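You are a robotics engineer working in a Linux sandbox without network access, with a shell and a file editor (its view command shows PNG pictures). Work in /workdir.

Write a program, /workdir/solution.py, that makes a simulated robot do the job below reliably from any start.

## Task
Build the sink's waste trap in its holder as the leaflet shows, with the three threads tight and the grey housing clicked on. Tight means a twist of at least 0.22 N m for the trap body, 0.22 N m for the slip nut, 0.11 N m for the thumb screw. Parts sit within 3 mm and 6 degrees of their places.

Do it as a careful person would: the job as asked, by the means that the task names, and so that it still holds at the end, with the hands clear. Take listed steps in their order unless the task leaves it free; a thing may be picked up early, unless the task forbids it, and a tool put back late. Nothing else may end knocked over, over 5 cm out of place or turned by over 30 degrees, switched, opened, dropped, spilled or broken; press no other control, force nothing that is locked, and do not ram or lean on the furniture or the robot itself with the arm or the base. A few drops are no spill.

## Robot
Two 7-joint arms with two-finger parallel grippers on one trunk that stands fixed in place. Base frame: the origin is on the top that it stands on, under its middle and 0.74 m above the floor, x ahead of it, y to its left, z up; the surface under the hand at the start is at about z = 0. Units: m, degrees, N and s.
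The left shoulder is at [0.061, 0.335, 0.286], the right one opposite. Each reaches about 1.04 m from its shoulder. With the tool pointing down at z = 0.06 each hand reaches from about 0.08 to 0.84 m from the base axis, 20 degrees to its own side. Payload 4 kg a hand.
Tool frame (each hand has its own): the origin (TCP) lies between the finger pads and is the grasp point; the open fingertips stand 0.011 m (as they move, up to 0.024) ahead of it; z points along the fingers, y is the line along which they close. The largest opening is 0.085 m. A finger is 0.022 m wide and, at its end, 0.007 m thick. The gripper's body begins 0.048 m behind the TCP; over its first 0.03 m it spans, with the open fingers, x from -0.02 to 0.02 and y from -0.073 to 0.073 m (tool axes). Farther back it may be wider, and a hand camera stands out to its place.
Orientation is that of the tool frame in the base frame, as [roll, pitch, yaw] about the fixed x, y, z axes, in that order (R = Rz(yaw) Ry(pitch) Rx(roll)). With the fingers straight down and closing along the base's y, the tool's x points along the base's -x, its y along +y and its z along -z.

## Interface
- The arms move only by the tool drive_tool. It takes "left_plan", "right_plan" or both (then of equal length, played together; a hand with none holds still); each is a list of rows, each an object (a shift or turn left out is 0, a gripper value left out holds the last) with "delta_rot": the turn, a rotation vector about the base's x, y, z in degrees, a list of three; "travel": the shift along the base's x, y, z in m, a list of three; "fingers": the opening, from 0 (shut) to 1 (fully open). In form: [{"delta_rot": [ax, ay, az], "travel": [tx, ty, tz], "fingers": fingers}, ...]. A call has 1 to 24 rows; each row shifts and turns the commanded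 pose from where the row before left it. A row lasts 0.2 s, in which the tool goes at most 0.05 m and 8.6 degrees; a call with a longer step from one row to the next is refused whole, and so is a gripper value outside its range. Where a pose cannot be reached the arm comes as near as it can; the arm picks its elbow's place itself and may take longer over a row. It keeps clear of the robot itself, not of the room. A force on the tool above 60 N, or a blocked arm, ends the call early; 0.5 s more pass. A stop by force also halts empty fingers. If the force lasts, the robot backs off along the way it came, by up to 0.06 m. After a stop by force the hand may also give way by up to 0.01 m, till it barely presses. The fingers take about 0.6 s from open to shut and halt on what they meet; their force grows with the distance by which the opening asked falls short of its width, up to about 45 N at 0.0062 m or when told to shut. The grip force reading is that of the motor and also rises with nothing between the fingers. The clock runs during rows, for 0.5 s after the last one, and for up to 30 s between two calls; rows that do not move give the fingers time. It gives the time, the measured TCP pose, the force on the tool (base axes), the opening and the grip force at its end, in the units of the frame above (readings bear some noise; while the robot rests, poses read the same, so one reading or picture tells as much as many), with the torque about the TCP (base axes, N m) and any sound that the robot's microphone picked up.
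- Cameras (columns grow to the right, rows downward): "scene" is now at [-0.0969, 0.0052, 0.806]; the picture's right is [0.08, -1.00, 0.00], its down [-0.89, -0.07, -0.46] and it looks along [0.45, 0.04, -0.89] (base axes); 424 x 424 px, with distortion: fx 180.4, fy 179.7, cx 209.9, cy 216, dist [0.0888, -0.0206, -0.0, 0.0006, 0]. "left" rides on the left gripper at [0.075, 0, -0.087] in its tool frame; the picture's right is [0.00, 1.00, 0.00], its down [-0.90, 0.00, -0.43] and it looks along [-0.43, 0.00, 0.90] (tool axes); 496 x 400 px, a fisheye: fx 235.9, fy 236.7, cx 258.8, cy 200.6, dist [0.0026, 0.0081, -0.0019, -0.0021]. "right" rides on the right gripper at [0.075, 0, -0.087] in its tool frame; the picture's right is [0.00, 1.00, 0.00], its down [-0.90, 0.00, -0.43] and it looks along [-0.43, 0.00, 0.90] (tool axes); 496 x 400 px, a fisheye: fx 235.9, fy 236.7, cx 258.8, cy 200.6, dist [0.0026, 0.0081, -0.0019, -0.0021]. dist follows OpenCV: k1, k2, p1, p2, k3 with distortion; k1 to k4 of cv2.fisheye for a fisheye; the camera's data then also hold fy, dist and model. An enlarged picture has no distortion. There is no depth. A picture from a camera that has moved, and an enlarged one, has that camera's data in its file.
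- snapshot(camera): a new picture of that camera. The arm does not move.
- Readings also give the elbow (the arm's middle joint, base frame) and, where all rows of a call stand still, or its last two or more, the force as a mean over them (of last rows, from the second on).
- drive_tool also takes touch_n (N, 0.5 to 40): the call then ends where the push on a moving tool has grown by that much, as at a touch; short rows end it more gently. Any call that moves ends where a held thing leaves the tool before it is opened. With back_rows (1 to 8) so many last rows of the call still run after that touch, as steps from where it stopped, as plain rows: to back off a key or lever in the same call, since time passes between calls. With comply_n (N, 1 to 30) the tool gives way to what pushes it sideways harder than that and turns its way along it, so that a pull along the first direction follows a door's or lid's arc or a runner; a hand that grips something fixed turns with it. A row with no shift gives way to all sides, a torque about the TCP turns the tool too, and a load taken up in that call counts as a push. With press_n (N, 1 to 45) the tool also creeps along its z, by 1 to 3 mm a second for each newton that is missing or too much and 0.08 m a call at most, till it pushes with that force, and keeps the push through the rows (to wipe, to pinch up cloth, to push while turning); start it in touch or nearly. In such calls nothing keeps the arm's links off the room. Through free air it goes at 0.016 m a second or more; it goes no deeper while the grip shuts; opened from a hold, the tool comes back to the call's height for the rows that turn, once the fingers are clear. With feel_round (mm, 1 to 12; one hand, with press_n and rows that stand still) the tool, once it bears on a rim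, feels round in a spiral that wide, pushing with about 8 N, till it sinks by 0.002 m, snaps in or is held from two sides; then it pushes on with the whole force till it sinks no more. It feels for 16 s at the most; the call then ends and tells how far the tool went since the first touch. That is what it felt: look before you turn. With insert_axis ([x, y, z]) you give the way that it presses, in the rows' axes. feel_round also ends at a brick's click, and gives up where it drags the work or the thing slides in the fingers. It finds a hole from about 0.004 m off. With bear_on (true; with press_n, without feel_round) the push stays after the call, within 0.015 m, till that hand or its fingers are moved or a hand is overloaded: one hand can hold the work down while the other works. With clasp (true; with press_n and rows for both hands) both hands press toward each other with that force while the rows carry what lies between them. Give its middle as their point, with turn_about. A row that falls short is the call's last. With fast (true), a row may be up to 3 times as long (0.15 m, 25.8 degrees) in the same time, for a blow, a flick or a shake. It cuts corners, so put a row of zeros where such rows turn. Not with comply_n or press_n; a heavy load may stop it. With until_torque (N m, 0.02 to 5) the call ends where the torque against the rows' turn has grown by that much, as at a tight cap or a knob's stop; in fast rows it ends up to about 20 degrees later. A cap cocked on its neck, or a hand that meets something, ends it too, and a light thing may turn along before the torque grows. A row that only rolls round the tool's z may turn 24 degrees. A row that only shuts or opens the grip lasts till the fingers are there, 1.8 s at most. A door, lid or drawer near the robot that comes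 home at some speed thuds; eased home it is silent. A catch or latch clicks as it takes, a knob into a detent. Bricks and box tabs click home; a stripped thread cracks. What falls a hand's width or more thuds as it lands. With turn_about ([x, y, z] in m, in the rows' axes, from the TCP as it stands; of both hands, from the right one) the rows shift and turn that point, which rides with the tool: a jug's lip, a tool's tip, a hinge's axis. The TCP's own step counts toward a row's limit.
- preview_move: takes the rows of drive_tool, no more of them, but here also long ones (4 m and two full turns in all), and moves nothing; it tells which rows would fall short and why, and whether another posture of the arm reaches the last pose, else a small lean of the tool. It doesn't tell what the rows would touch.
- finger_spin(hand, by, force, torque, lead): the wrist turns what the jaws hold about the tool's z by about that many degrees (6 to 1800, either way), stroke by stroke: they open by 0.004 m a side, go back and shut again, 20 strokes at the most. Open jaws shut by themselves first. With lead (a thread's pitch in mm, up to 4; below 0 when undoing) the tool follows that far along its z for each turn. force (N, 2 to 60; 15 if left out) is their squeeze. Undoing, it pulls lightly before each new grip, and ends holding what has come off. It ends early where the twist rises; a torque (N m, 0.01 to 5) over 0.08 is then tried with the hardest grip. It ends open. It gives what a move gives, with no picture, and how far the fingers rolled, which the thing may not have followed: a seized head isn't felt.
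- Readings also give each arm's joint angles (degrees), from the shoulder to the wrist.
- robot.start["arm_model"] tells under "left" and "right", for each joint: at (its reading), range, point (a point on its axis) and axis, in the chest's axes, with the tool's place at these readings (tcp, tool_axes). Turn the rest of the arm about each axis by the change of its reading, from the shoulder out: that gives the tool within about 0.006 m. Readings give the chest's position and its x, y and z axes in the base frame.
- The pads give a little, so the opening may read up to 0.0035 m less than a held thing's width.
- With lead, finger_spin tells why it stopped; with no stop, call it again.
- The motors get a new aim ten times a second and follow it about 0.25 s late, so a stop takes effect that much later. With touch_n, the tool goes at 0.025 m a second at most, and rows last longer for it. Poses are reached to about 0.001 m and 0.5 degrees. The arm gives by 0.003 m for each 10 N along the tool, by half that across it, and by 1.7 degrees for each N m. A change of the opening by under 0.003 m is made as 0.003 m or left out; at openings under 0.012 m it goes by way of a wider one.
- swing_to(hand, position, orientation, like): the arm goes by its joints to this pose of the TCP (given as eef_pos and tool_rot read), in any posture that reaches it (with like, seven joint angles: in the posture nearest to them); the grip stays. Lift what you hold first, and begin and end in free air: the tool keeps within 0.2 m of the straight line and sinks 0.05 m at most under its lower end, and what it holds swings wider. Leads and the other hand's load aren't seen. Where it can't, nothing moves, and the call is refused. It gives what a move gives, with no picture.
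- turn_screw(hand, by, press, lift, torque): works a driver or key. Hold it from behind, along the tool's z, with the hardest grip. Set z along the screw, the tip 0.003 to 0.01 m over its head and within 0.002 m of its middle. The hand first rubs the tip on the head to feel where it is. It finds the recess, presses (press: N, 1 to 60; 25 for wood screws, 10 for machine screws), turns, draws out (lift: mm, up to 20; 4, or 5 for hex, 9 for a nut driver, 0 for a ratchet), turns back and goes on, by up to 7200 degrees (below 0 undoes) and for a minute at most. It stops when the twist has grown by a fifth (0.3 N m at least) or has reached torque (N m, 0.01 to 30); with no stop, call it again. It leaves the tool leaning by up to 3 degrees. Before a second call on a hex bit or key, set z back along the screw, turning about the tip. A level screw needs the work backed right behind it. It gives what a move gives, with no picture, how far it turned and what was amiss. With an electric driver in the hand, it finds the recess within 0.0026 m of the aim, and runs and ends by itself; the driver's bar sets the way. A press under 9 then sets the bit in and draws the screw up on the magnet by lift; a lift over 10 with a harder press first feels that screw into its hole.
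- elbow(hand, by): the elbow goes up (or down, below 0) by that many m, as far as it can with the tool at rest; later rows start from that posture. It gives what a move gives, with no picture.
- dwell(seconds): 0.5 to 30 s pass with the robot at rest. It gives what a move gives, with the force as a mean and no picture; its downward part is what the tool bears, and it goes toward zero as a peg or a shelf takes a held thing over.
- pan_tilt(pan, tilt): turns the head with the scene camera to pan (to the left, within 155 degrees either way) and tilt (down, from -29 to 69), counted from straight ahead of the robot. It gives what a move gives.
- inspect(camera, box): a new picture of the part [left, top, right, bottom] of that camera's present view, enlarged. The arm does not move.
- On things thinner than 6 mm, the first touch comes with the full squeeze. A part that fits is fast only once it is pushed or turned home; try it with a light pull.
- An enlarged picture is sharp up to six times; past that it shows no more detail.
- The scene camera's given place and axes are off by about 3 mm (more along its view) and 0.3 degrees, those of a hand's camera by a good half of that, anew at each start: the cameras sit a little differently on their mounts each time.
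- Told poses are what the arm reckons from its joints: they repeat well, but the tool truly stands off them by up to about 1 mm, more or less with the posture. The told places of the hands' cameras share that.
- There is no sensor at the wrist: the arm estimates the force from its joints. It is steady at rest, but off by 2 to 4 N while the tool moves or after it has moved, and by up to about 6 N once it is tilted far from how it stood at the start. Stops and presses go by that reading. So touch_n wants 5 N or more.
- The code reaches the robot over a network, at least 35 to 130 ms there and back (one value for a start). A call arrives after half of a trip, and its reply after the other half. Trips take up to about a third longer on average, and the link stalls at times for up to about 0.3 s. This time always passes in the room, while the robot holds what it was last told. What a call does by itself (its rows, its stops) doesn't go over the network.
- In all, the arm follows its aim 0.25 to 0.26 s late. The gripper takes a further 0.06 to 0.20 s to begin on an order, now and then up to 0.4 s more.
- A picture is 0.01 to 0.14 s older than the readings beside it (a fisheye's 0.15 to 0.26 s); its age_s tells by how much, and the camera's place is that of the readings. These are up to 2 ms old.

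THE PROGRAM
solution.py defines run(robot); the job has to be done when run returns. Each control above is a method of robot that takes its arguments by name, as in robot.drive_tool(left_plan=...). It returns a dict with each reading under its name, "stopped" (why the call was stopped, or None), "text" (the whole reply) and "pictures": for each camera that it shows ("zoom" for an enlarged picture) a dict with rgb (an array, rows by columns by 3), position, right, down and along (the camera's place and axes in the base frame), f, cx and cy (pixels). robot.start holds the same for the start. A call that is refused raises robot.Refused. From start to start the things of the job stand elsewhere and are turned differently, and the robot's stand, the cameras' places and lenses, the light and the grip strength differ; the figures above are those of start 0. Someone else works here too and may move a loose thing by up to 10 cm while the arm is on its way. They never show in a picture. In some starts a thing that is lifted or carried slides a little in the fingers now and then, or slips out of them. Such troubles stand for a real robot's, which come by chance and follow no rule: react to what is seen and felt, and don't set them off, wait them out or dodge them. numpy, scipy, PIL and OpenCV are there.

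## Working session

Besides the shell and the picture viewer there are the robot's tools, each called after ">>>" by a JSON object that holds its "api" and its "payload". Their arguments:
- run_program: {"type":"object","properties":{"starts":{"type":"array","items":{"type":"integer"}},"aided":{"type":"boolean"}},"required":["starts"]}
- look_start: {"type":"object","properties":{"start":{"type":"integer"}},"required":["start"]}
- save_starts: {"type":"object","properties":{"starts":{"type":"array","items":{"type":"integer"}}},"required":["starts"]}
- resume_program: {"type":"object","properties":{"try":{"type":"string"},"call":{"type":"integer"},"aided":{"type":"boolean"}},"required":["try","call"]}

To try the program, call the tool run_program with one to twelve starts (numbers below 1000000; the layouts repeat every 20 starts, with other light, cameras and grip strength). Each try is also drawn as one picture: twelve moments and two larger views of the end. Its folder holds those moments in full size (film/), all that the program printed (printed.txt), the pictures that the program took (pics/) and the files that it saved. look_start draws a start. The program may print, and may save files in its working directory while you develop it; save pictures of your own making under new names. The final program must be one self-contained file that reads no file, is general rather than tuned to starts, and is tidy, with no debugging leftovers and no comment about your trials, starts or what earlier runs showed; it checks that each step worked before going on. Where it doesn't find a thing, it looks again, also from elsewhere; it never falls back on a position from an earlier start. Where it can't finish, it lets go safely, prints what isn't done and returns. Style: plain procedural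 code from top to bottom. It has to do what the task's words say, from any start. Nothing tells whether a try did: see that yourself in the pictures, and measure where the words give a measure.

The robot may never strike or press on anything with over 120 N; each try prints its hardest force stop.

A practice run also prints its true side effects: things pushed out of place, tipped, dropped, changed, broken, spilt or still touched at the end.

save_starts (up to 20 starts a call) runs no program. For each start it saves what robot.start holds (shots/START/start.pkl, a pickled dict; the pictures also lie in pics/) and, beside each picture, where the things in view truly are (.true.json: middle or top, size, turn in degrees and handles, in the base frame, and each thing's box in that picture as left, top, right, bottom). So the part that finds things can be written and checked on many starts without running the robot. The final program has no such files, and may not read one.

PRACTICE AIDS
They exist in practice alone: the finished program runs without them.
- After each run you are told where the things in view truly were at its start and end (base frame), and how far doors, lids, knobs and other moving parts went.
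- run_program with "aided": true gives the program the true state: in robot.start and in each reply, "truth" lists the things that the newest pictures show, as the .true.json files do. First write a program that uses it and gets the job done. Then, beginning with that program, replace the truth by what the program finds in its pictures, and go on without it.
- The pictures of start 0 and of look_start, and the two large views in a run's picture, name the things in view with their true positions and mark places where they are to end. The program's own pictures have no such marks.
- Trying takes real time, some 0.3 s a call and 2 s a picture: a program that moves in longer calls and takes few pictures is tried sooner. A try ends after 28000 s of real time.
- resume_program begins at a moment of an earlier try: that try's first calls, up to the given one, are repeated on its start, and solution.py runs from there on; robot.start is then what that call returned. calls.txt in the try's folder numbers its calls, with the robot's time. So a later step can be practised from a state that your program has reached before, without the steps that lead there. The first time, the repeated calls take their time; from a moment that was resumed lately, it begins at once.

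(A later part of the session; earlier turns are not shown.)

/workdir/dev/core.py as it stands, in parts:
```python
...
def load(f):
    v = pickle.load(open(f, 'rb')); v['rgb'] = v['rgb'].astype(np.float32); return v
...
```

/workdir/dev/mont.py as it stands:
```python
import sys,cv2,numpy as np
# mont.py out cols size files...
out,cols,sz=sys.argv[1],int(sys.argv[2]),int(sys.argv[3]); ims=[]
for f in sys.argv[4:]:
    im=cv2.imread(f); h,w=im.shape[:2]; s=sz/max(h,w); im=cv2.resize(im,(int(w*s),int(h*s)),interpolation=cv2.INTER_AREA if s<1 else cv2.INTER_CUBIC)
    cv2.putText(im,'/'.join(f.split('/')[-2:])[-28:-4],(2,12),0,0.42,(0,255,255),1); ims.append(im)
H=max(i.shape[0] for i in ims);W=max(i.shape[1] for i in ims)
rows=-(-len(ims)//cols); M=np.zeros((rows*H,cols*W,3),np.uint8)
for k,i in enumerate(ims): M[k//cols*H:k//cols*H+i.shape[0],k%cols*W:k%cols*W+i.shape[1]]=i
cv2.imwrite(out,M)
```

```bash
cd /workdir; ls pics | head -40; ls pics | wc -l; ls runs | head -20; ls /tmp/*.png | grep -i "leaf\|lf" | head
```

```text
leaf.png
m1.png
m2.png
3
002_start1
003_start0
004_start0
005_start0
006_start3
007_start20
008_start20
009_start0
010_start0
011_start0
012_start0
013_start0
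014_start0
015_start0
016_start0
017_start0
018_start0
019_start0
020_start0
021_start0
```

View /workdir/pics/leaf.png

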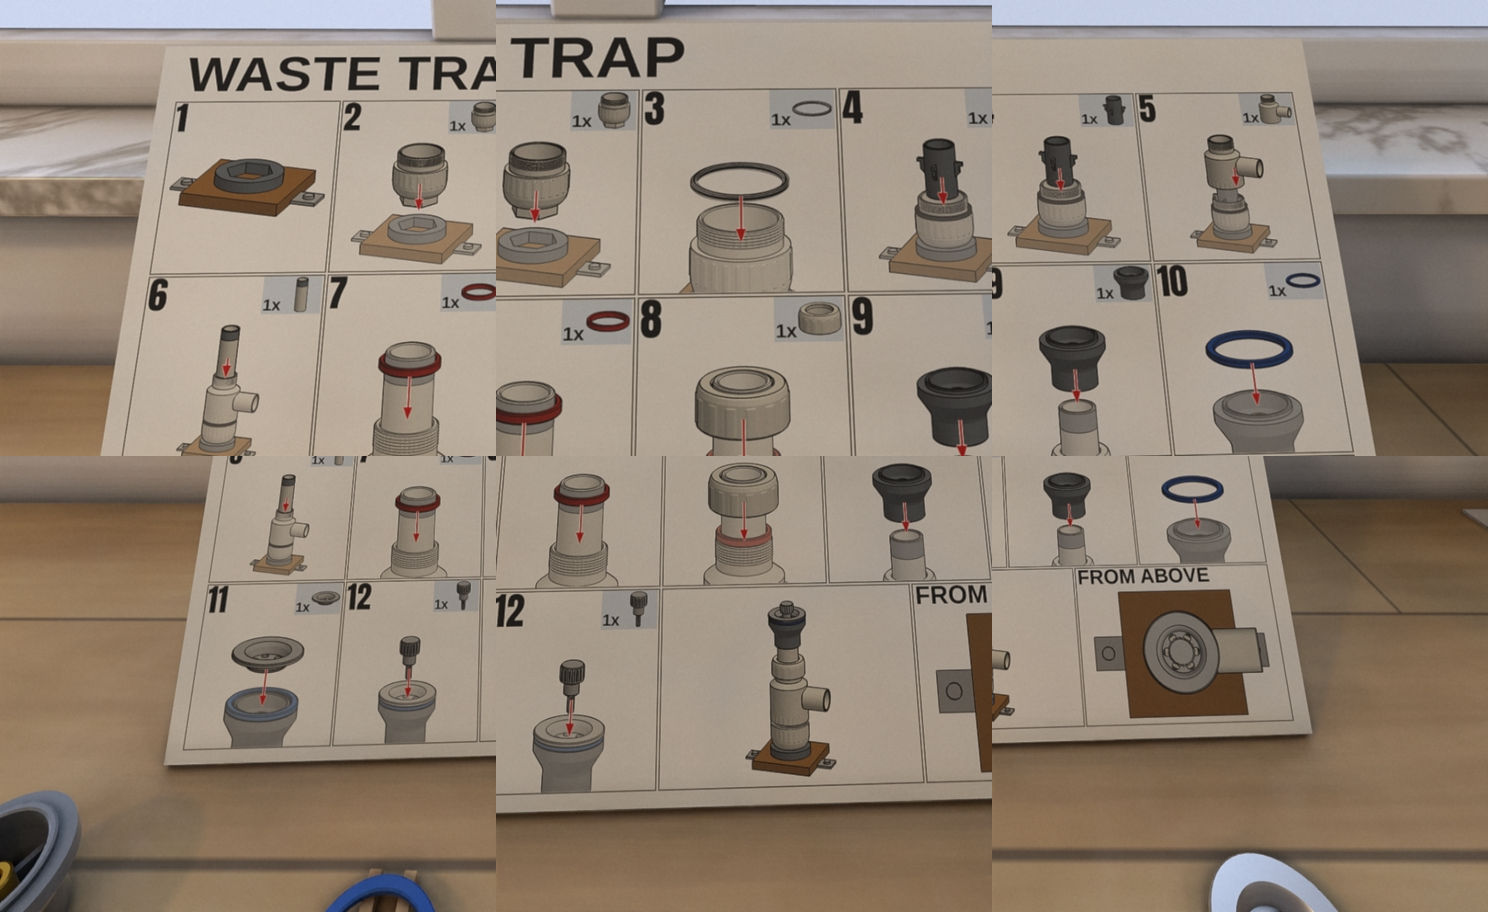

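```bash
cd /workdir/runs/072_start305; ls; ls pics | wc -l; grep -n "finger_spin" calls.txt | cut -c1-200 | head; sed -n 1,3p calls.txt | cut -c1-300
```

```text
calls.txt
film
film.png
pics
printed.txt
solution.py
200
254:254 560.6 s finger_spin
260:260 617.6 s finger_spin
266:266 637.4 s finger_spin
403:403 914.5 s finger_spin
405:405 966.2 s finger_spin
407:407 979.7 s finger_spin
592:592 1366.6 s finger_spin
598:598 1430.6 s finger_spin
604:604 1495.0 s finger_spin
609:609 1514.0 s finger_spin
1 1.9 s drive_tool
2 10.4 s swing_to
3 15.0 s swing_to
```

```bash
cd /workdir/dev; cat p1.py | sed -n 28,330p; cat lib.py
```

```text
# ---------------------------------------------------------------- poses

def first(option):
    return option[0]


def turn(axis, degrees=1.0):
    return Rotation.from_rotvec(np.asarray(axis, float) * degrees, degrees=True).as_matrix()


def unit(v):
    return v / (np.linalg.norm(v, axis=-1, keepdims=True) + 1e-12)


def norm(v):
    return float(np.linalg.norm(v))


def wrap(angle, period=360.0):
    return (angle + period / 2) % period - period / 2


def heading(v):
    return float(np.degrees(np.arctan2(v[1], v[0])))


def angle_between(a, b):
    return float(np.degrees(np.arccos(np.clip(unit(a) @ unit(b), -1, 1))))


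def frame(position=(0, 0, 0), axes=np.eye(3)):
    pose = np.eye(4)
    pose[:3, :3], pose[:3, 3] = axes, position
    return pose


def apply(pose, points):
    return np.asarray(points) @ pose[:3, :3].T + pose[:3, 3]


def shifted(pose, shift):
    return frame(pose[:3, 3] + shift, pose[:3, :3])


def inverse(pose):
    return frame(-pose[:3, :3].T @ pose[:3, 3], pose[:3, :3].T)


def aligning(a, b):
    """The smallest turn that takes direction a to direction b."""
    return turn(unit(np.cross(a, b)), angle_between(a, b))


def downward(yaw, pitch=0.0):
    """Tool axes with the fingers down, leaning by pitch to the camera's side."""
    return turn(Z, yaw) @ turn(Y, -pitch) @ np.diag([-1.0, 1.0, -1.0])


# ---------------------------------------------------------------- the robot's body

UPPER_ARM, FOREARM, WRIST = 0.4208, 0.3143, 0.3096
JOINT_LIMITS = np.array([168, 120, 168, 143, 168, 112, 166])
CAMERA_MOUNT = np.array([0.075, 0.0, -0.087])


def shoulder(hand):
    return np.array([0.06, 0.33 * SIDE[hand], 0.2857])


def joint_signs(hand):
    s = SIDE[hand]
    return np.array([-s, 1, s, 1, s, 1, s])


def about_z(degrees):
    c, s = np.cos(np.radians(degrees)), np.sin(np.radians(degrees))
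    return np.array([[c, -s, 0], [s, c, 0], [0, 0, 1]])


def about_y(degrees):
    c, s = np.cos(np.radians(degrees)), np.sin(np.radians(degrees))
    return np.array([[c, 0, s], [0, 1, 0], [-s, 0, c]])


def forward(hand, joints):
    """Elbow, wrist and tool pose at these joint angles."""
    a = joints * joint_signs(hand)
    upper = about_z(a[0]) @ about_y(a[1]) @ about_z(a[2])
    lower = upper @ about_y(a[3])
    axes = lower @ about_z(a[4]) @ about_y(a[5]) @ about_z(a[6] + 180)
    elbow = shoulder(hand) + UPPER_ARM * upper[:, 2]
    wrist = elbow + FOREARM * lower[:, 2]
    return elbow, wrist, frame(wrist + WRIST * axes[:, 2], axes)


def ball_joint(axes):
    """Both sets of z-y-z angles that give these axes."""
    sweep = heading(axes[:, 2])
    bend = angle_between(axes[:, 2], Z)
    roll = heading((about_y(-bend) @ about_z(-sweep) @ axes)[:, 0])
    return np.array([sweep, bend, roll]), wrap(np.array([sweep + 180, -bend, roll + 180]))


def solve_arm(hand, pose, swivel=0.0, near=None):
    """Joint angles for a tool pose, the elbow swivelled from straight up; None if out of reach."""
    reach = pose[:3, 3] - WRIST * pose[:3, 2] - shoulder(hand)
    cosine = (reach @ reach - UPPER_ARM ** 2 - FOREARM ** 2) / (2 * UPPER_ARM * FOREARM)
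    if not -1 < cosine < 0.96:
        return None
    bend = np.degrees(np.arccos(cosine))
    lead = heading([UPPER_ARM + FOREARM * cosine, FOREARM * np.sqrt(1 - cosine ** 2)])
    upper = about_z(heading(reach)) @ about_y(angle_between(reach, Z) - lead)
    if swivel:
        upper = turn(unit(reach), swivel) @ upper
    rest = (upper @ about_y(bend)).T @ pose[:3, :3] @ about_z(180)
    near = np.zeros(7) if near is None else near
    options = [np.r_[a, bend, ball_joint(rest)[0]] * joint_signs(hand) for a in ball_joint(upper)]
    options = [q for q in options if (np.abs(q) < JOINT_LIMITS).all()]
    weights = np.array([0.5, 1, 2, 1, 2, 1, 0.5])
    return min(options, key=lambda q: weights @ np.abs(q - near), default=None)


def tip_reach(width):
    """How far the fingertips stand ahead of the TCP at this opening."""
    return 0.011 + 0.93 * (np.sqrt(0.05715 ** 2 - (width / 2 - 0.005) ** 2) - 0.043)


def gripper_balls(width):
    """The gripper with its cameras as balls (x, y, z, radius) in the tool's frame."""
    tip, half = tip_reach(width), width / 2
    balls = [(0, 0, -z, 0.039) for z in (0.125, 0.15, 0.175)]
    balls += [(0, y, -z, 0.021) for y in (-0.02, 0, 0.02) for z in (0.071, 0.09)]
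    balls += [(0.082, 0, -0.099, 0.019), (0.055, 0, -0.112, 0.010)]
    balls += [(-0.040, y, -z, 0.016) for y in (-0.007, 0.007) for z in (0.094, 0.11)]
    balls += [(0.062, y, -0.15, 0.021) for y in (-0.028, 0, 0.028)]
    for s in (-1, 1):
        for x in (-0.0075, 0, 0.0075):
            balls += [(x, s * (half + 0.004), tip - 0.004, 0.004)]
        for x in (-0.0045, 0.0045):
            balls += [(x, s * (half + 0.007), tip - z, 0.007) for z in (0.013, 0.023, 0.033)]
        knuckle = np.array([0, s * (half + 0.021), tip - 0.052, 0.013])
        hinge = np.array([0, s * 0.058, -0.068 - 0.2 * width, 0.013])
        balls += [knuckle + (hinge - knuckle) * k for k in (0, 0.33, 0.67, 1)]
        balls += [(0, s * (half + 0.006), tip - 0.048, 0.010)]
    return np.array(balls, float)


def placed(pose, balls):
    return np.c_[apply(pose, balls[:, :3]), balls[:, 3]]


def rod(a, b, radius):
    count = int(norm(np.subtract(b, a)) / (0.7 * radius)) + 2
    return np.c_[np.linspace(a, b, count), np.full(count, radius)]


def arm_balls(hand, joints):
    elbow, wrist, tool = forward(hand, joints)
    start = shoulder(hand) + 0.3 * (elbow - shoulder(hand))
    return np.vstack([rod(start, elbow, 0.062), rod(elbow, wrist, 0.055),
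                      rod(wrist, apply(tool, [0, 0, -0.2]), 0.045)])


def fixed_posts():
    """The arms' bases and the head's pole as upright cylinders (x, y, radius, bottom, top)."""
    posts = [(0.06, y, 0.048, 0, 0.34) for y in (0.33, -0.33)]
    posts += [(0, 0, 0.052, 0, 0.046), (0, 0, 0.04, 0, 0.15)]
    posts += [(0.061, y, 0.015, 0.089, 0.108) for y in (-0.016, 0, 0.016)]
    posts += [(x, 0, 0.031, 0.089, 0.108) for x in (0.04, -0.05, -0.09)]
    posts += [(0.025 - 0.2 * z, 0, 0.036, z - 0.05, z + 0.05) for z in np.arange(0.16, 0.7, 0.1)]
    return np.array(posts + [(-0.11, 0, 0.07, 0.7, 0.92)])


def gap_to_posts(balls, posts):
    low, high = balls[:, :3].min(0) - 0.1, balls[:, :3].max(0) + 0.1
    reach = posts[:, 2:3]
    near = ((posts[:, :2] + reach > low[:2]) & (posts[:, :2] - reach < high[:2])).all(1)
    posts = posts[near & (posts[:, 4] > low[2])]
    if not len(posts):
        return 0.04
    side = np.hypot(balls[:, :1] - posts[:, 0], balls[:, 1:2] - posts[:, 1]) - posts[:, 2]
    over = np.maximum(balls[:, 2:3] - posts[:, 4], posts[:, 3] - balls[:, 2:3])
    apart = np.hypot(np.maximum(side, 0), np.maximum(over, 0)) + np.minimum(np.maximum(side, over), 0)
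    return float((apart - balls[:, 3:4]).min())


def gap_to_balls(a, b):
    return float((np.linalg.norm(a[:, None, :3] - b[:, :3], axis=2) - a[:, 3:4] - b[:, 3]).min())


def other(hand):
    return HANDS[hand == 'left']


def body_balls(hand):
    """One arm with its gripper as it stands."""
    return np.vstack([arm_balls(hand, joints_of(hand)),
                      placed(tool_of(hand), gripper_balls(width_of(hand)))])


def arm_gap(hand, joints, tool_balls, posts, idle):
    """The room that a posture leaves to the things, the table, the idle arm and its own upper arm."""
    arm = arm_balls(hand, joints)
    elbow, _, tool = forward(hand, joints)
    ends = placed(tool, tool_balls)
    own = SIDE[hand] * posts[:, 1] == 0.33
    bulky = np.vstack([arm, ends[tool_balls[:, 2] < -0.06]])
    return min(gap_to_posts(ends, posts), gap_to_posts(arm, posts[~own]) - 0.005,
               gap_to_posts(arm[len(arm) // 2:], posts[own]) - 0.005,
               gap_to_balls(bulky, idle) - 0.02, (bulky[:, 2] - bulky[:, 3]).min(),
               gap_to_balls(ends, rod(shoulder(hand), elbow, 0.06)) - 0.005)


# ---------------------------------------------------------------- readings and moves

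def act(name, **arguments):
    try:
        reply = getattr(job['robot'], name)(**arguments)
    except job['robot'].Refused as reason:
        raise Setback(f'{name} was refused: {reason}')
    job['now'] = {**job['now'], **reply}
    return reply


def tool_of(hand):
    now = job['now']
    axes = Rotation.from_euler('xyz', now[hand + '_tool_rot'], degrees=True).as_matrix()
    return frame(now[hand + '_eef_pos'], axes)


def joints_of(hand):
    return np.array(job['now'][hand + '_joint angles'], float)


def width_of(hand):
    return job['now'][hand + '_gripper_width']


def force_on(hand):
    return np.array(job['now'][hand + '_wrist_force'])


def drive(hand, rows, **options):
    return act('drive_tool', **{hand + '_plan': rows}, **options)


def move(hand, pose, step=0.03, rest=0, **options):
    """Goes to a pose in a straight line; gives the reason if it was stopped."""
    now = tool_of(hand)
    shift = pose[:3, 3] - now[:3, 3]
    twist = Rotation.from_matrix(pose[:3, :3] @ now[:3, :3].T).as_rotvec(degrees=True)
    count = int(max(norm(shift) / step, norm(twist) / 7)) + 1
    rows = [{'travel': (shift / count).tolist(), 'delta_rot': (twist / count).tolist()}] * count
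    rows += [{'travel': [0, 0, 0]}] * rest
    for k in range(0, len(rows), 24):
        stopped = drive(hand, rows[k:k + 24], **options)['stopped']
        if stopped:
            return stopped
    return None


def settle(hand, pose, within=0.35 * MM, step=0.02):
    """Goes to a pose in free air and corrects until the reading agrees."""
    free = force_on(hand)
    for _ in range(5):
        now = tool_of(hand)
        error = pose[:3, 3] - now[:3, 3]
        if norm(error * [1, 1, 0.5]) < within and norm(pose[:3, :3] - now[:3, :3]) < 0.01:
            return
        aim = shifted(pose, -0.3 * error) if norm(error) < 1.5 * MM else pose
        stopped = move(hand, aim, step, rest=3)
        if stopped:
            raise Setback(f'the hand was stopped: {stopped}')
        if norm(force_on(hand) - free) > 7 and norm(force_on(hand)) > norm(free):
            break
    if norm(pose[:3, 3] - tool_of(hand)[:3, 3]) > 3 * MM:
        raise Setback('the hand did not get to its place')


def set_fingers(hand, width):
    drive(hand, [{'fingers': float(np.clip(width / 0.085, 0, 1))}])


def swing(hand, joints, pose=None):
    """Goes to a posture by the joints; gives whether the robot took the order."""
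    pose = forward(hand, joints)[2] if pose is None else pose
    angles = Rotation.from_matrix(pose[:3, :3]).as_euler('xyz', degrees=True)
    try:
        reply = act('swing_to', hand=hand, position=pose[:3, 3].tolist(),
                    orientation=angles.tolist(), like=joints.tolist())
    except Setback:
        return False
    if reply['stopped']:
        raise Setback(f"the arm was stopped: {reply['stopped']}")
    return True
import sys, glob, pickle, os, time
os.chdir('/tmp')
src = ''.join(open(f).read() for f in sorted(glob.glob('/workdir/dev/p[0-9].py')))
exec(compile(src, 'prog', 'exec'))
np.set_printoptions(precision=4, suppress=True, linewidth=200)
_l = open('/workdir/dev/log.py').read()
exec(_l[_l.index('TN = '):_l.index('L = {')]); L = {}
exec(_l[_l.index('def mm('):_l.index('def tr(')]); exec(_l[_l.index('def restore('):_l.index('_run = run')])
def rundir(k): return glob.glob(f'/workdir/runs/{k}*')[0]
def load_job(k, n=0):
    fs = sorted(glob.glob(rundir(k) + '/job_*.pkl')); f = [f for f in fs if int(os.path.basename(f)[4:8]) <= n] or fs[:1]
    return restore(f[-1])
def load_view(f):
    v = pickle.load(open(f, 'rb')); v['rgb'] = cv2.imdecode(v.pop('png'), 1)[:, :, ::-1].astype(np.float32)
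    v['tones'] = tones(cv2.GaussianBlur(v['rgb'], (0, 0), 1.0)) - v['table']; return v
def overlay(view, items, scale=1):
    im = cv2.resize(np.ascontiguousarray(view['rgb'][:, :, ::-1]).astype(np.uint8), None, fx=scale, fy=scale, interpolation=cv2.INTER_CUBIC)
    for name, pose, others, boxes in items:
        p, w = visible_edges(view, name, pose, others, 2 * MM)
        for u in (project(view, apply(pose, p)) + .5) * scale - .5: cv2.circle(im, tuple(int(round(x * 8)) for x in u), 6, (0, 255, 0), -1, cv2.LINE_AA, 3)
    return im
import json
def load_pic(k, tag, camera):
    f = glob.glob(rundir(k) + f'/pics/{tag}_*.json')[0]
    p = json.load(open(f)); p['rgb'] = cv2.imread(f[:-4] + 'png')[:, :, ::-1]
    return view_of(p, camera)
```

```bash
cd /workdir/runs; for r in 059_* 061_* 065_* 071_*; do echo -n "$r h:"; grep "< calibrate" $r/log.txt | grep -o "yaw [-0-9.]*" | cut -c5- | paste -sd',' | tr -d '\n'; echo -n " | "; awk '/> set_in body/{f=1} /> install pipe/{f=0} f' $r/log.txt | grep "held body\|fit1 body" | sed -E 's/.*(held|fit1) body.* yaw ([-0-9.]+) .*TRUE.* yaw ([-0-9.]+) z \[([0-9.]+) .*/\1:\2\/\3@\4/' | paste -sd' '; done; grep -h "trap cup" ../shots/0/*scene.true.json | head -3; python3 -c "
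import json,glob
for f in glob.glob('/workdir/shots/0/**/*scene.true.json',recursive=True):
    d=json.load(open(f)); print([t['name'] for t in (d if isinstance(d,list) else d.get('things',[]))])"
```

```text
059_start40 h:0,0 | held:-71/-70.0@122.0 held:-71/-70.0@86.0 fit1:-71/-70.0@67.0 fit1:-70/-70.0@67.0 fit1:-93/-93.0@61.0
059_start41 h:-0,-0 | held:-73/-72.0@122.0 held:-73/-72.0@86.0 fit1:-73/-74.0@67.0 fit1:-73/-74.0@67.0 fit1:-93/-93.0@61.0
059_start42 h:0,0 | held:-72/-72.0@123.0 held:-72/-72.0@86.0 fit1:-72/-72.0@67.0 fit1:-72/-72.0@67.0 fit1:-94/-94.0@61.0
059_start44 h:-0,-0 | held:-71/-71.0@121.0 held:-71/-71.0@86.0 fit1:-71/-71.0@67.0 fit1:-70/-71.0@67.0 fit1:-90/-90.0@61.0
059_start45 h:-0,-0 | held:-71/-71.0@123.0 held:-72/-71.0@86.0 fit1:-71/-72.0@67.0 fit1:-72/-72.0@67.0 fit1:-90/-90.0@61.0
059_start48 h:-0,-0 | held:-68/-67.0@121.0 held:-68/-67.0@86.0 fit1:-68/-67.0@67.0 fit1:-66/-67.0@67.0 fit1:-87/-87.0@61.0
059_start52 h:0,-0 | held:-72/-72.0@123.0 held:-72/-72.0@86.0 fit1:-71/-72.0@67.0 fit1:-71/-72.0@67.0 fit1:-88/-88.0@61.0
059_start54 h:0,-0 | held:-72/-71.0@122.0 held:-71/-71.0@87.0 fit1:20/-71.0@67.0 fit1:-70/-71.0@67.0 fit1:-88/-89.0@61.0
059_start58 h:0,0 | held:-71/-72.0@123.0 held:-71/-72.0@86.0 fit1:-72/-72.0@67.0 fit1:-72/-72.0@67.0 fit1:-86/-87.0@61.0
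059_start59 h:-0,-0 | held:-72/-72.0@122.0 held:-72/-72.0@85.0 fit1:-72/-72.0@67.0 fit1:-72/-72.0@67.0 fit1:-94/-94.0@61.0
061_start47 h:0,0 | held:-71/-72.0@122.0 held:-71/-72.0@86.0 fit1:-72/-72.0@67.0 fit1:-72/-72.0@67.0 fit1:-87/-87.0@61.0
061_start49 h:0,0 | held:-70/-71.0@123.0 held:-70/-71.0@86.0 fit1:-71/-71.0@67.0 fit1:-70/-71.0@67.0 fit1:-93/-93.0@61.0
061_start50 h:0,-0 | held:-71/-71.0@122.0 held:-70/-71.0@86.0 fit1:-71/-71.0@67.0 fit1:-71/-71.0@67.0 fit1:-84/-84.0@61.0
061_start51 h:0,-0 | held:-72/-72.0@123.0 held:-72/-72.0@86.0 fit1:-72/-72.0@67.0 fit1:-73/-72.0@67.0 fit1:-93/-93.0@61.0
061_start53 h:-0,-0 | held:-70/-71.0@122.0 held:-70/-71.0@86.0 fit1:-71/-71.0@67.0 fit1:-71/-71.0@67.0 fit1:-89/-89.0@61.0
061_start55 h:0,0 | held:-73/-73.0@123.0 held:-72/-73.0@86.0 fit1:-73/-73.0@67.0 fit1:-72/-73.0@67.0 fit1:-92/-92.0@61.0
061_start56 h:0,-0 | held:-73/-73.0@123.0 held:-72/-73.0@86.0 fit1:-72/-73.0@67.0 fit1:-72/-73.0@67.0 fit1:-92/-93.0@61.0
061_start57 h:-0,-0 | held:-72/-71.0@123.0 held:-72/-71.0@87.0 fit1:-72/-71.0@67.0 fit1:-70/-71.0@67.0 fit1:-92/-92.0@61.0
061_start64 h:-0,-0 | held:-71/-70.0@123.0 held:-71/-70.0@86.0 fit1:-71/-70.0@67.0 fit1:-70/-70.0@67.0 fit1:-85/-84.0@61.0
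061_start68 h:-0,0 | held:-72/-72.0@122.0 held:-72/-72.0@86.0 fit1:-72/-72.0@67.0 fit1:-71/-72.0@67.0 fit1:-91/-92.0@61.0
065_start120 h:-0,0 |  353   762.0       fit1 body q=0.72 [360.5 -128.1 2.6] tilt 7.1 yaw -98 | TRUE [359.0 -150.0 42.0] tilt 7 yaw -97.0 z [-5.0 89.0] err [2.8 17.0 1.3] held:-72/-71.0@123.0 held:-72/-71.0@86.0 fit1:-40/-67.0@67.0 fit1:-66/-67.0@67.0 fit1:-83/-84.0@61.0
065_start121 h:0,-0 |  294   632.2       fit1 body q=0.18 [345.1 150.8 58.4] tilt 0.0 yaw -87 | TRUE [495.0 -71.0 26.0] tilt 98 yaw -58.0 z [-18.0 70.0] err [-149.9 221.8 73.4]  313   695.1         fit1 body q=0.53 [521.8 -36.2 38.6] tilt 99.7 yaw -57 | TRUE [495.0 -71.0 26.0] tilt 98 yaw -58.0 z [-18.0 70.0] err [-8.1 14.4 5.7] held:13/14.0@25.0  341   746.7         fit1 body q=0.52 [397.0 10.3 30.8] tilt 91.6 yaw 17 | TRUE [425.0 -25.0 25.0] tilt 90 yaw 16.0 z [-12.0 62.0] err [-16.3 -4.0 4.6] held:59/60.0@40.0 fit1:66/61.0@0.0 fit1:62/61.0@0.0 held:-72/-73.0@123.0 held:-72/-73.0@87.0 fit1:-72/-73.0@67.0 fit1:-72/-73.0@67.0 fit1:-88/-88.0@61.0
065_start122 h:-0,0 |  322   697.9         fit1 body q=0.62 [338.4 -185.7 30.2] tilt 91.1 yaw -40 | TRUE [377.0 -163.0 25.0] tilt 90 yaw -38.0 z [-12.0 62.0] err [-13.2 9.4 4.4]  329   709.7         fit1 body q=0.60 [337.0 -185.2 30.2] tilt 91.1 yaw -40 | TRUE [376.0 -163.0 25.0] tilt 90 yaw -39.0 z [-12.0 62.0] err [-13.1 9.7 4.4] held:73/71.0@55.0  357   796.0         fit1 body q=0.56 [352.6 -228.4 32.2] tilt 92.5 yaw 62 | TRUE [322.0 -194.0 25.0] tilt 90 yaw 63.0 z [-12.0 62.0] err [-5.9 -15.6 5.4] held:-91/-91.0@40.0 fit1:-95/-92.0@0.0 fit1:-92/-92.0@0.0 held:-72/-72.0@123.0 held:-72/-72.0@85.0 fit1:-71/-72.0@67.0 fit1:-72/-72.0@67.0 fit1:-90/-90.0@61.0
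065_start123 h:0,-0 |  270   582.1         fit1 body q=0.66 [84.0 -234.8 27.1] tilt 89.3 yaw -133 | TRUE [41.0 -218.0 25.0] tilt 90 yaw -134.0 z [-12.0 62.0] err [13.1 11.2 2.6] held:0/-3.0@41.0 fit1:-2/-3.0@0.0 fit1:-3/-3.0@0.0 held:-71/-71.0@122.0 held:-71/-71.0@87.0 fit1:-77/-68.0@67.0 fit1:-68/-68.0@67.0 fit1:-91/-91.0@61.0
065_start125 h:0,-0 |  333   740.0       fit1 body q=0.17 [245.8 100.0 63.2] tilt 0.0 yaw -44 | TRUE [388.0 157.0 30.0] tilt 120 yaw -144.0 z [-31.0 90.0] err [-142.2 -57.0 74.2]  468  1260.8         fit1 body q=0.57 [412.1 132.7 58.3] tilt 120.4 yaw -142 | TRUE [388.0 157.0 30.0] tilt 120 yaw -144.0 z [-31.0 90.0] err [11.8 8.8 7.5] held:-63/-42.0@22.0  505  1350.5         fit1 body q=0.60 [222.7 -63.7 28.1] tilt 89.3 yaw -23 | TRUE [222.0 -108.0 25.0] tilt 90 yaw -23.0 z [-12.0 62.0] err [-15.4 6.6 3.6] held:72/72.0@20.0  536  1427.8         fit1 body q=0.72 [207.4 -78.2 28.2] tilt 89.8 yaw 71 | TRUE [253.0 -75.0 25.0] tilt 90 yaw 71.0 z [-12.0 62.0] err [-6.7 -16.2 3.4] held:-92/-91.0@40.0 fit1:-92/-91.0@0.0 fit1:-91/-91.0@0.0 held:-71/-71.0@122.0 held:-71/-71.0@86.0 fit1:-71/-71.0@67.0 fit1:-71/-71.0@67.0 fit1:-95/-95.0@61.0
065_start126 h:0,0 |  260   562.7         fit1 body q=0.65 [513.1 -239.3 30.5] tilt 91.1 yaw -36 | TRUE [502.0 -284.0 25.0] tilt 90 yaw -36.0 z [-12.0 62.0] err [-13.0 11.5 4.7] held:-88/-89.0@41.0 fit1:-85/-89.0@0.0 fit1:-88/-89.0@0.0 held:-72/-72.0@122.0 held:-72/-72.0@86.0 fit1:-72/-72.0@67.0 fit1:-72/-72.0@67.0 fit1:-89/-90.0@61.0
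065_start127 h:-0,-0 |  386   948.7         fit1 body q=0.69 [344.4 -249.8 27.6] tilt 89.9 yaw 13 | TRUE [351.0 -205.0 25.0] tilt 90 yaw 12.0 z [-12.0 62.0] err [-15.3 -4.7 2.7]  397   975.3         fit1 body q=0.56 [343.9 -249.5 27.4] tilt 89.6 yaw 11 | TRUE [351.0 -205.0 25.0] tilt 90 yaw 12.0 z [-12.0 62.0] err [-15.2 -4.3 2.7]  405   993.6         fit1 body q=0.44 [345.0 -249.9 27.4] tilt 89.6 yaw 12 | TRUE [352.0 -206.0 25.0] tilt 90 yaw 12.0 z [-12.0 62.0] err [-15.4 -3.7 2.7] held:-14/-15.0@30.0  438  1077.0         fit1 body q=0.45 [236.1 -93.3 28.5] tilt 91.0 yaw -16 | TRUE [263.0 -56.0 25.0] tilt 90 yaw -15.0 z [-12.0 62.0] err [-16.0 2.2 2.8] held:90/89.0@42.0 fit1:89/89.0@0.0 fit1:89/89.0@0.0 held:-72/-72.0@122.0 held:-72/-72.0@86.0 fit1:-72/-72.0@67.0 fit1:-71/-72.0@67.0 fit1:-93/-94.0@61.0
065_start129 h:-0,-0 | held:-72/-71.0@122.0 held:-71/-71.0@85.0 fit1:-72/-71.0@67.0 fit1:-70/-71.0@67.0 fit1:-90/-90.0@61.0
071_start201 h:-0,0 | held:-73/-73.0@123.0 held:-74/-73.0@87.0 fit1:-72/-73.0@67.0 fit1:-72/-73.0@67.0 fit1:-92/-91.0@61.0
071_start203 h:-0,0 | held:-72/-72.0@122.0 held:-72/-72.0@87.0 fit1:-71/-72.0@67.0 fit1:-72/-72.0@67.0 fit1:-86/-86.0@61.0
071_start205 h:0,0 | held:-71/-71.0@122.0 held:-71/-71.0@87.0 fit1:-71/-71.0@67.0 fit1:-70/-71.0@67.0 fit1:-83/-84.0@61.0
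071_start207 h:-0,-0 | held:-71/-72.0@122.0 held:-71/-72.0@86.0 fit1:-71/-72.0@67.0 fit1:-72/-72.0@67.0 fit1:-89/-90.0@61.0
071_start209 h:0,-0 | held:-71/-72.0@122.0 held:-71/-72.0@87.0 fit1:-72/-72.0@67.0 fit1:-71/-72.0@67.0 fit1:-86/-86.0@61.0
071_start211 h:-0,-0 | held:-71/-71.0@122.0 held:-75/-75.0@85.0 held:-75/-75.0@87.0 fit1:-75/-75.0@67.0 fit1:-74/-75.0@67.0 fit1:-93/-93.0@61.0
071_start213 h:-0,0 | held:-70/-71.0@123.0 held:-71/-71.0@85.0 fit1:-70/-71.0@67.0 fit1:-70/-71.0@67.0 fit1:-94/-95.0@61.0
071_start215 h:0,0 | held:-72/-72.0@123.0 held:-72/-72.0@85.0 fit1:-72/-72.0@67.0 fit1:-72/-72.0@67.0 fit1:-88/-88.0@61.0
071_start217 h:0,0 | held:-72/-70.0@123.0 held:-70/-70.0@86.0 fit1:-70/-70.0@67.0 fit1:-69/-70.0@67.0 fit1:-87/-87.0@61.0
071_start219 h:0,0 | held:-71/-71.0@123.0 held:-71/-71.0@86.0 fit1:-71/-72.0@67.0 fit1:-70/-72.0@67.0 fit1:-87/-87.0@61.0
071_start222 h:0,0 | held:-71/-71.0@123.0 held:-71/-71.0@86.0 fit1:-71/-71.0@67.0 fit1:-70/-71.0@67.0 fit1:-89/-89.0@61.0
071_start228 h:-0,-0 | held:-72/-71.0@123.0 held:-72/-71.0@86.0 fit1:-71/-71.0@67.0 fit1:-71/-71.0@67.0 fit1:-92/-93.0@61.0
['trap cup', 'cup seal', 'dip tube', 'inlet pipe', 'pipe washer', 'waste gasket', 'waste strainer', 'trap body', 'slip nut', 'waste housing', 'thumb screw', 'trap leaflet', 'seal rest', 'soap grate', 'short flask', 'screw block']grep: ../shots/0/*scene.true.json: No such file or directory
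```

```bash
cd /workdir/runs/072_start305; sed -n 200,275p calls.txt | awk '{printf "%s:%s:%s ", $1,$2,substr($4,1,5)}' | fold -w 220; echo; ls pics | tr '\n' ' ' | fold -w 220
```

```text
200:406.0:drive 201:407.7:drive 202:409.3:drive 203:414.8:swing 204:420.0:swing 205:421.0:swing 206:422.1:drive 207:422.2:inspe 208:425.1:drive 209:427.5:drive 210:428.4:drive 211:431.0:drive 212:431.0:inspe 213:432.7:dr
ive 214:435.0:swing 215:438.8:swing 216:440.0:drive 217:440.0:inspe 218:444.2:drive 219:445.6:drive 220:446.9:drive 221:448.3:drive 222:449.2:drive 223:450.4:drive 224:451.1:drive 225:453.1:drive 226:463.4:swing 227:464.
5:swing 228:465.7:drive 229:465.7:inspe 230:467.5:drive 231:469.6:drive 232:470.8:drive 233:470.8:inspe 234:473.6:drive 235:475.0:drive 236:476.4:drive 237:477.7:drive 238:479.1:drive 239:481.4:drive 240:482.4:drive 241:
484.5:drive 242:484.6:inspe 243:489.0:drive 244:494.1:swing 245:495.2:drive 246:495.3:inspe 247:502.2:drive 248:503.6:drive 249:504.9:drive 250:506.2:drive 251:507.6:drive 252:508.8:drive 253:510.6:drive 254:560.6:finge 
255:561.9:drive 256:563.3:drive 257:564.6:drive 258:566.0:drive 259:567.3:drive 260:617.6:finge 261:619.0:drive 262:620.3:drive 263:621.7:drive 264:623.2:drive 265:624.5:drive 266:637.4:finge 267:638.2:drive 268:640.3:dr
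ive 269:640.4:inspe 270:645.9:drive 271:649.8:swing 272:653.7:swing 273:655.9:swing 274:657.1:drive 275:657.1:inspe 
000_left.json 000_left.png 000_right.json 000_right.png 000_scene.json 000_scene.png 008_scene.json 008_scene.png 009_zoom.json 009_zoom.png 010_zoom.json 010_zoom.png 011_zoom.json 011_zoom.png 012_zoom.json 012_zoom.pn
g 013_zoom.json 013_zoom.png 014_zoom.json 014_zoom.png 015_zoom.json 015_zoom.png 016_zoom.json 016_zoom.png 020_left.json 020_left.png 021_zoom.json 021_zoom.png 026_zoom.json 026_zoom.png 029_zoom.json 029_zoom.png 03
3_zoom.json 033_zoom.png 036_zoom.json 036_zoom.png 040_zoom.json 040_zoom.png 043_zoom.json 043_zoom.png 053_zoom.json 053_zoom.png 056_zoom.json 056_zoom.png 060_zoom.json 060_zoom.png 063_zoom.json 063_zoom.png 067_zo
om.json 067_zoom.png 070_zoom.json 070_zoom.png 083_zoom.json 083_zoom.png 092_zoom.json 092_zoom.png 097_zoom.json 097_zoom.png 116_zoom.json 116_zoom.png 125_zoom.json 125_zoom.png 137_zoom.json 137_zoom.png 142_zoom.j
son 142_zoom.png 152_zoom.json 152_zoom.png 154_zoom.json 154_zoom.png 159_zoom.json 159_zoom.png 171_zoom.json 171_zoom.png 176_zoom.json 176_zoom.png 186_zoom.json 186_zoom.png 190_zoom.json 190_zoom.png 204_zoom.json 
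204_zoom.png 207_zoom.json 207_zoom.png 215_zoom.json 215_zoom.png 218_zoom.json 218_zoom.png 223_zoom.json 223_zoom.png 237_zoom.json 237_zoom.png 243_zoom.json 243_zoom.png 248_zoom.json 248_zoom.png 261_zoom.json 261_
zoom.png 265_zoom.json 265_zoom.png 274_zoom.json 274_zoom.png 279_zoom.json 279_zoom.png 304_zoom.json 304_zoom.png 311_zoom.json 311_zoom.png 321_zoom.json 321_zoom.png 329_zoom.json 329_zoom.png 334_zoom.json 334_zoom
.png 345_zoom.json 345_zoom.png 349_zoom.json 349_zoom.png 360_zoom.json 360_zoom.png 368_zoom.json 368_zoom.png 378_zoom.json 378_zoom.png 383_zoom.json 383_zoom.png 389_zoom.json 389_zoom.png 391_zoom.json 391_zoom.png
 403_zoom.json 403_zoom.png 405_zoom.json 405_zoom.png 411_zoom.json 411_zoom.png 421_zoom.json 421_zoom.png 425_zoom.json 425_zoom.png 431_zoom.json 431_zoom.png 437_zoom.json 437_zoom.png 453_zoom.json 453_zoom.png 459
_zoom.json 459_zoom.png 471_zoom.json 471_zoom.png 476_zoom.json 476_zoom.png 485_zoom.json 485_zoom.png 488_zoom.json 488_zoom.png 496_zoom.json 496_zoom.png 504_zoom.json 504_zoom.png 517_zoom.json 517_zoom.png 521_zoo
m.json 521_zoom.png 530_zoom.json 530_zoom.png 532_zoom.json 532_zoom.png 542_zoom.json 542_zoom.png 552_zoom.json 552_zoom.png 556_zoom.json 556_zoom.png 561_zoom.json 561_zoom.png 567_zoom.json 567_zoom.png 581_zoom.js
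on 581_zoom.png 582_zoom.json 582_zoom.png 583_zoom.json 583_zoom.png 590_zoom.json 590_zoom.png 595_zoom.json 595_zoom.png 606_zoom.json 606_zoom.png 610_zoom.json 610_zoom.png 615_zoom.json 615_zoom.png 622_zoom.json 6
22_zoom.png 634_zoom.json 634_zoom.png 668_zoom.json 668_zoom.png 
```

```bash
cd /workdir/runs/072_start305/pics; python3 /workdir/dev/mont.py /tmp/m.png 4 330 204_zoom.png 207_zoom.png 215_zoom.png 218_zoom.png 223_zoom.png 237_zoom.png 243_zoom.png 248_zoom.png 261_zoom.png 265_zoom.png 274_zoom.png 279_zoom.png; for t in 237 243 248 261 265 274 279 304; do python3 -c "
import json,numpy as np;d=json.load(open('${t}_zoom.json'));print($t,np.round(d['position'],3),np.round(d['right'],2),np.round(d['along'],2))"; done
```

```text
237 [ 0.343 -0.125  0.236] [0.94 0.35 0.  ] [-0.17  0.45 -0.88]
243 [ 0.354 -0.158  0.262] [0.94 0.35 0.01] [-0.16  0.45 -0.88]
248 [ 0.278 -0.036  0.249] [ 0.71  0.71 -0.  ] [ 0.3  -0.3  -0.91]
261 [0.314 0.068 0.295] [-0.44 -0.9   0.  ] [-0.39  0.19 -0.9 ]
265 [0.315 0.068 0.26 ] [-0.44 -0.9   0.  ] [-0.38  0.19 -0.91]
274 [0.316 0.066 0.29 ] [-0.44 -0.9   0.  ] [-0.39  0.19 -0.9 ]
279 [0.286 0.166 0.315] [ 0.87 -0.5   0.  ] [-0.21 -0.37 -0.9 ]
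304 [0.322 0.109 0.294] [ 0.1  -1.    0.01] [-0.43 -0.05 -0.9 ]
```

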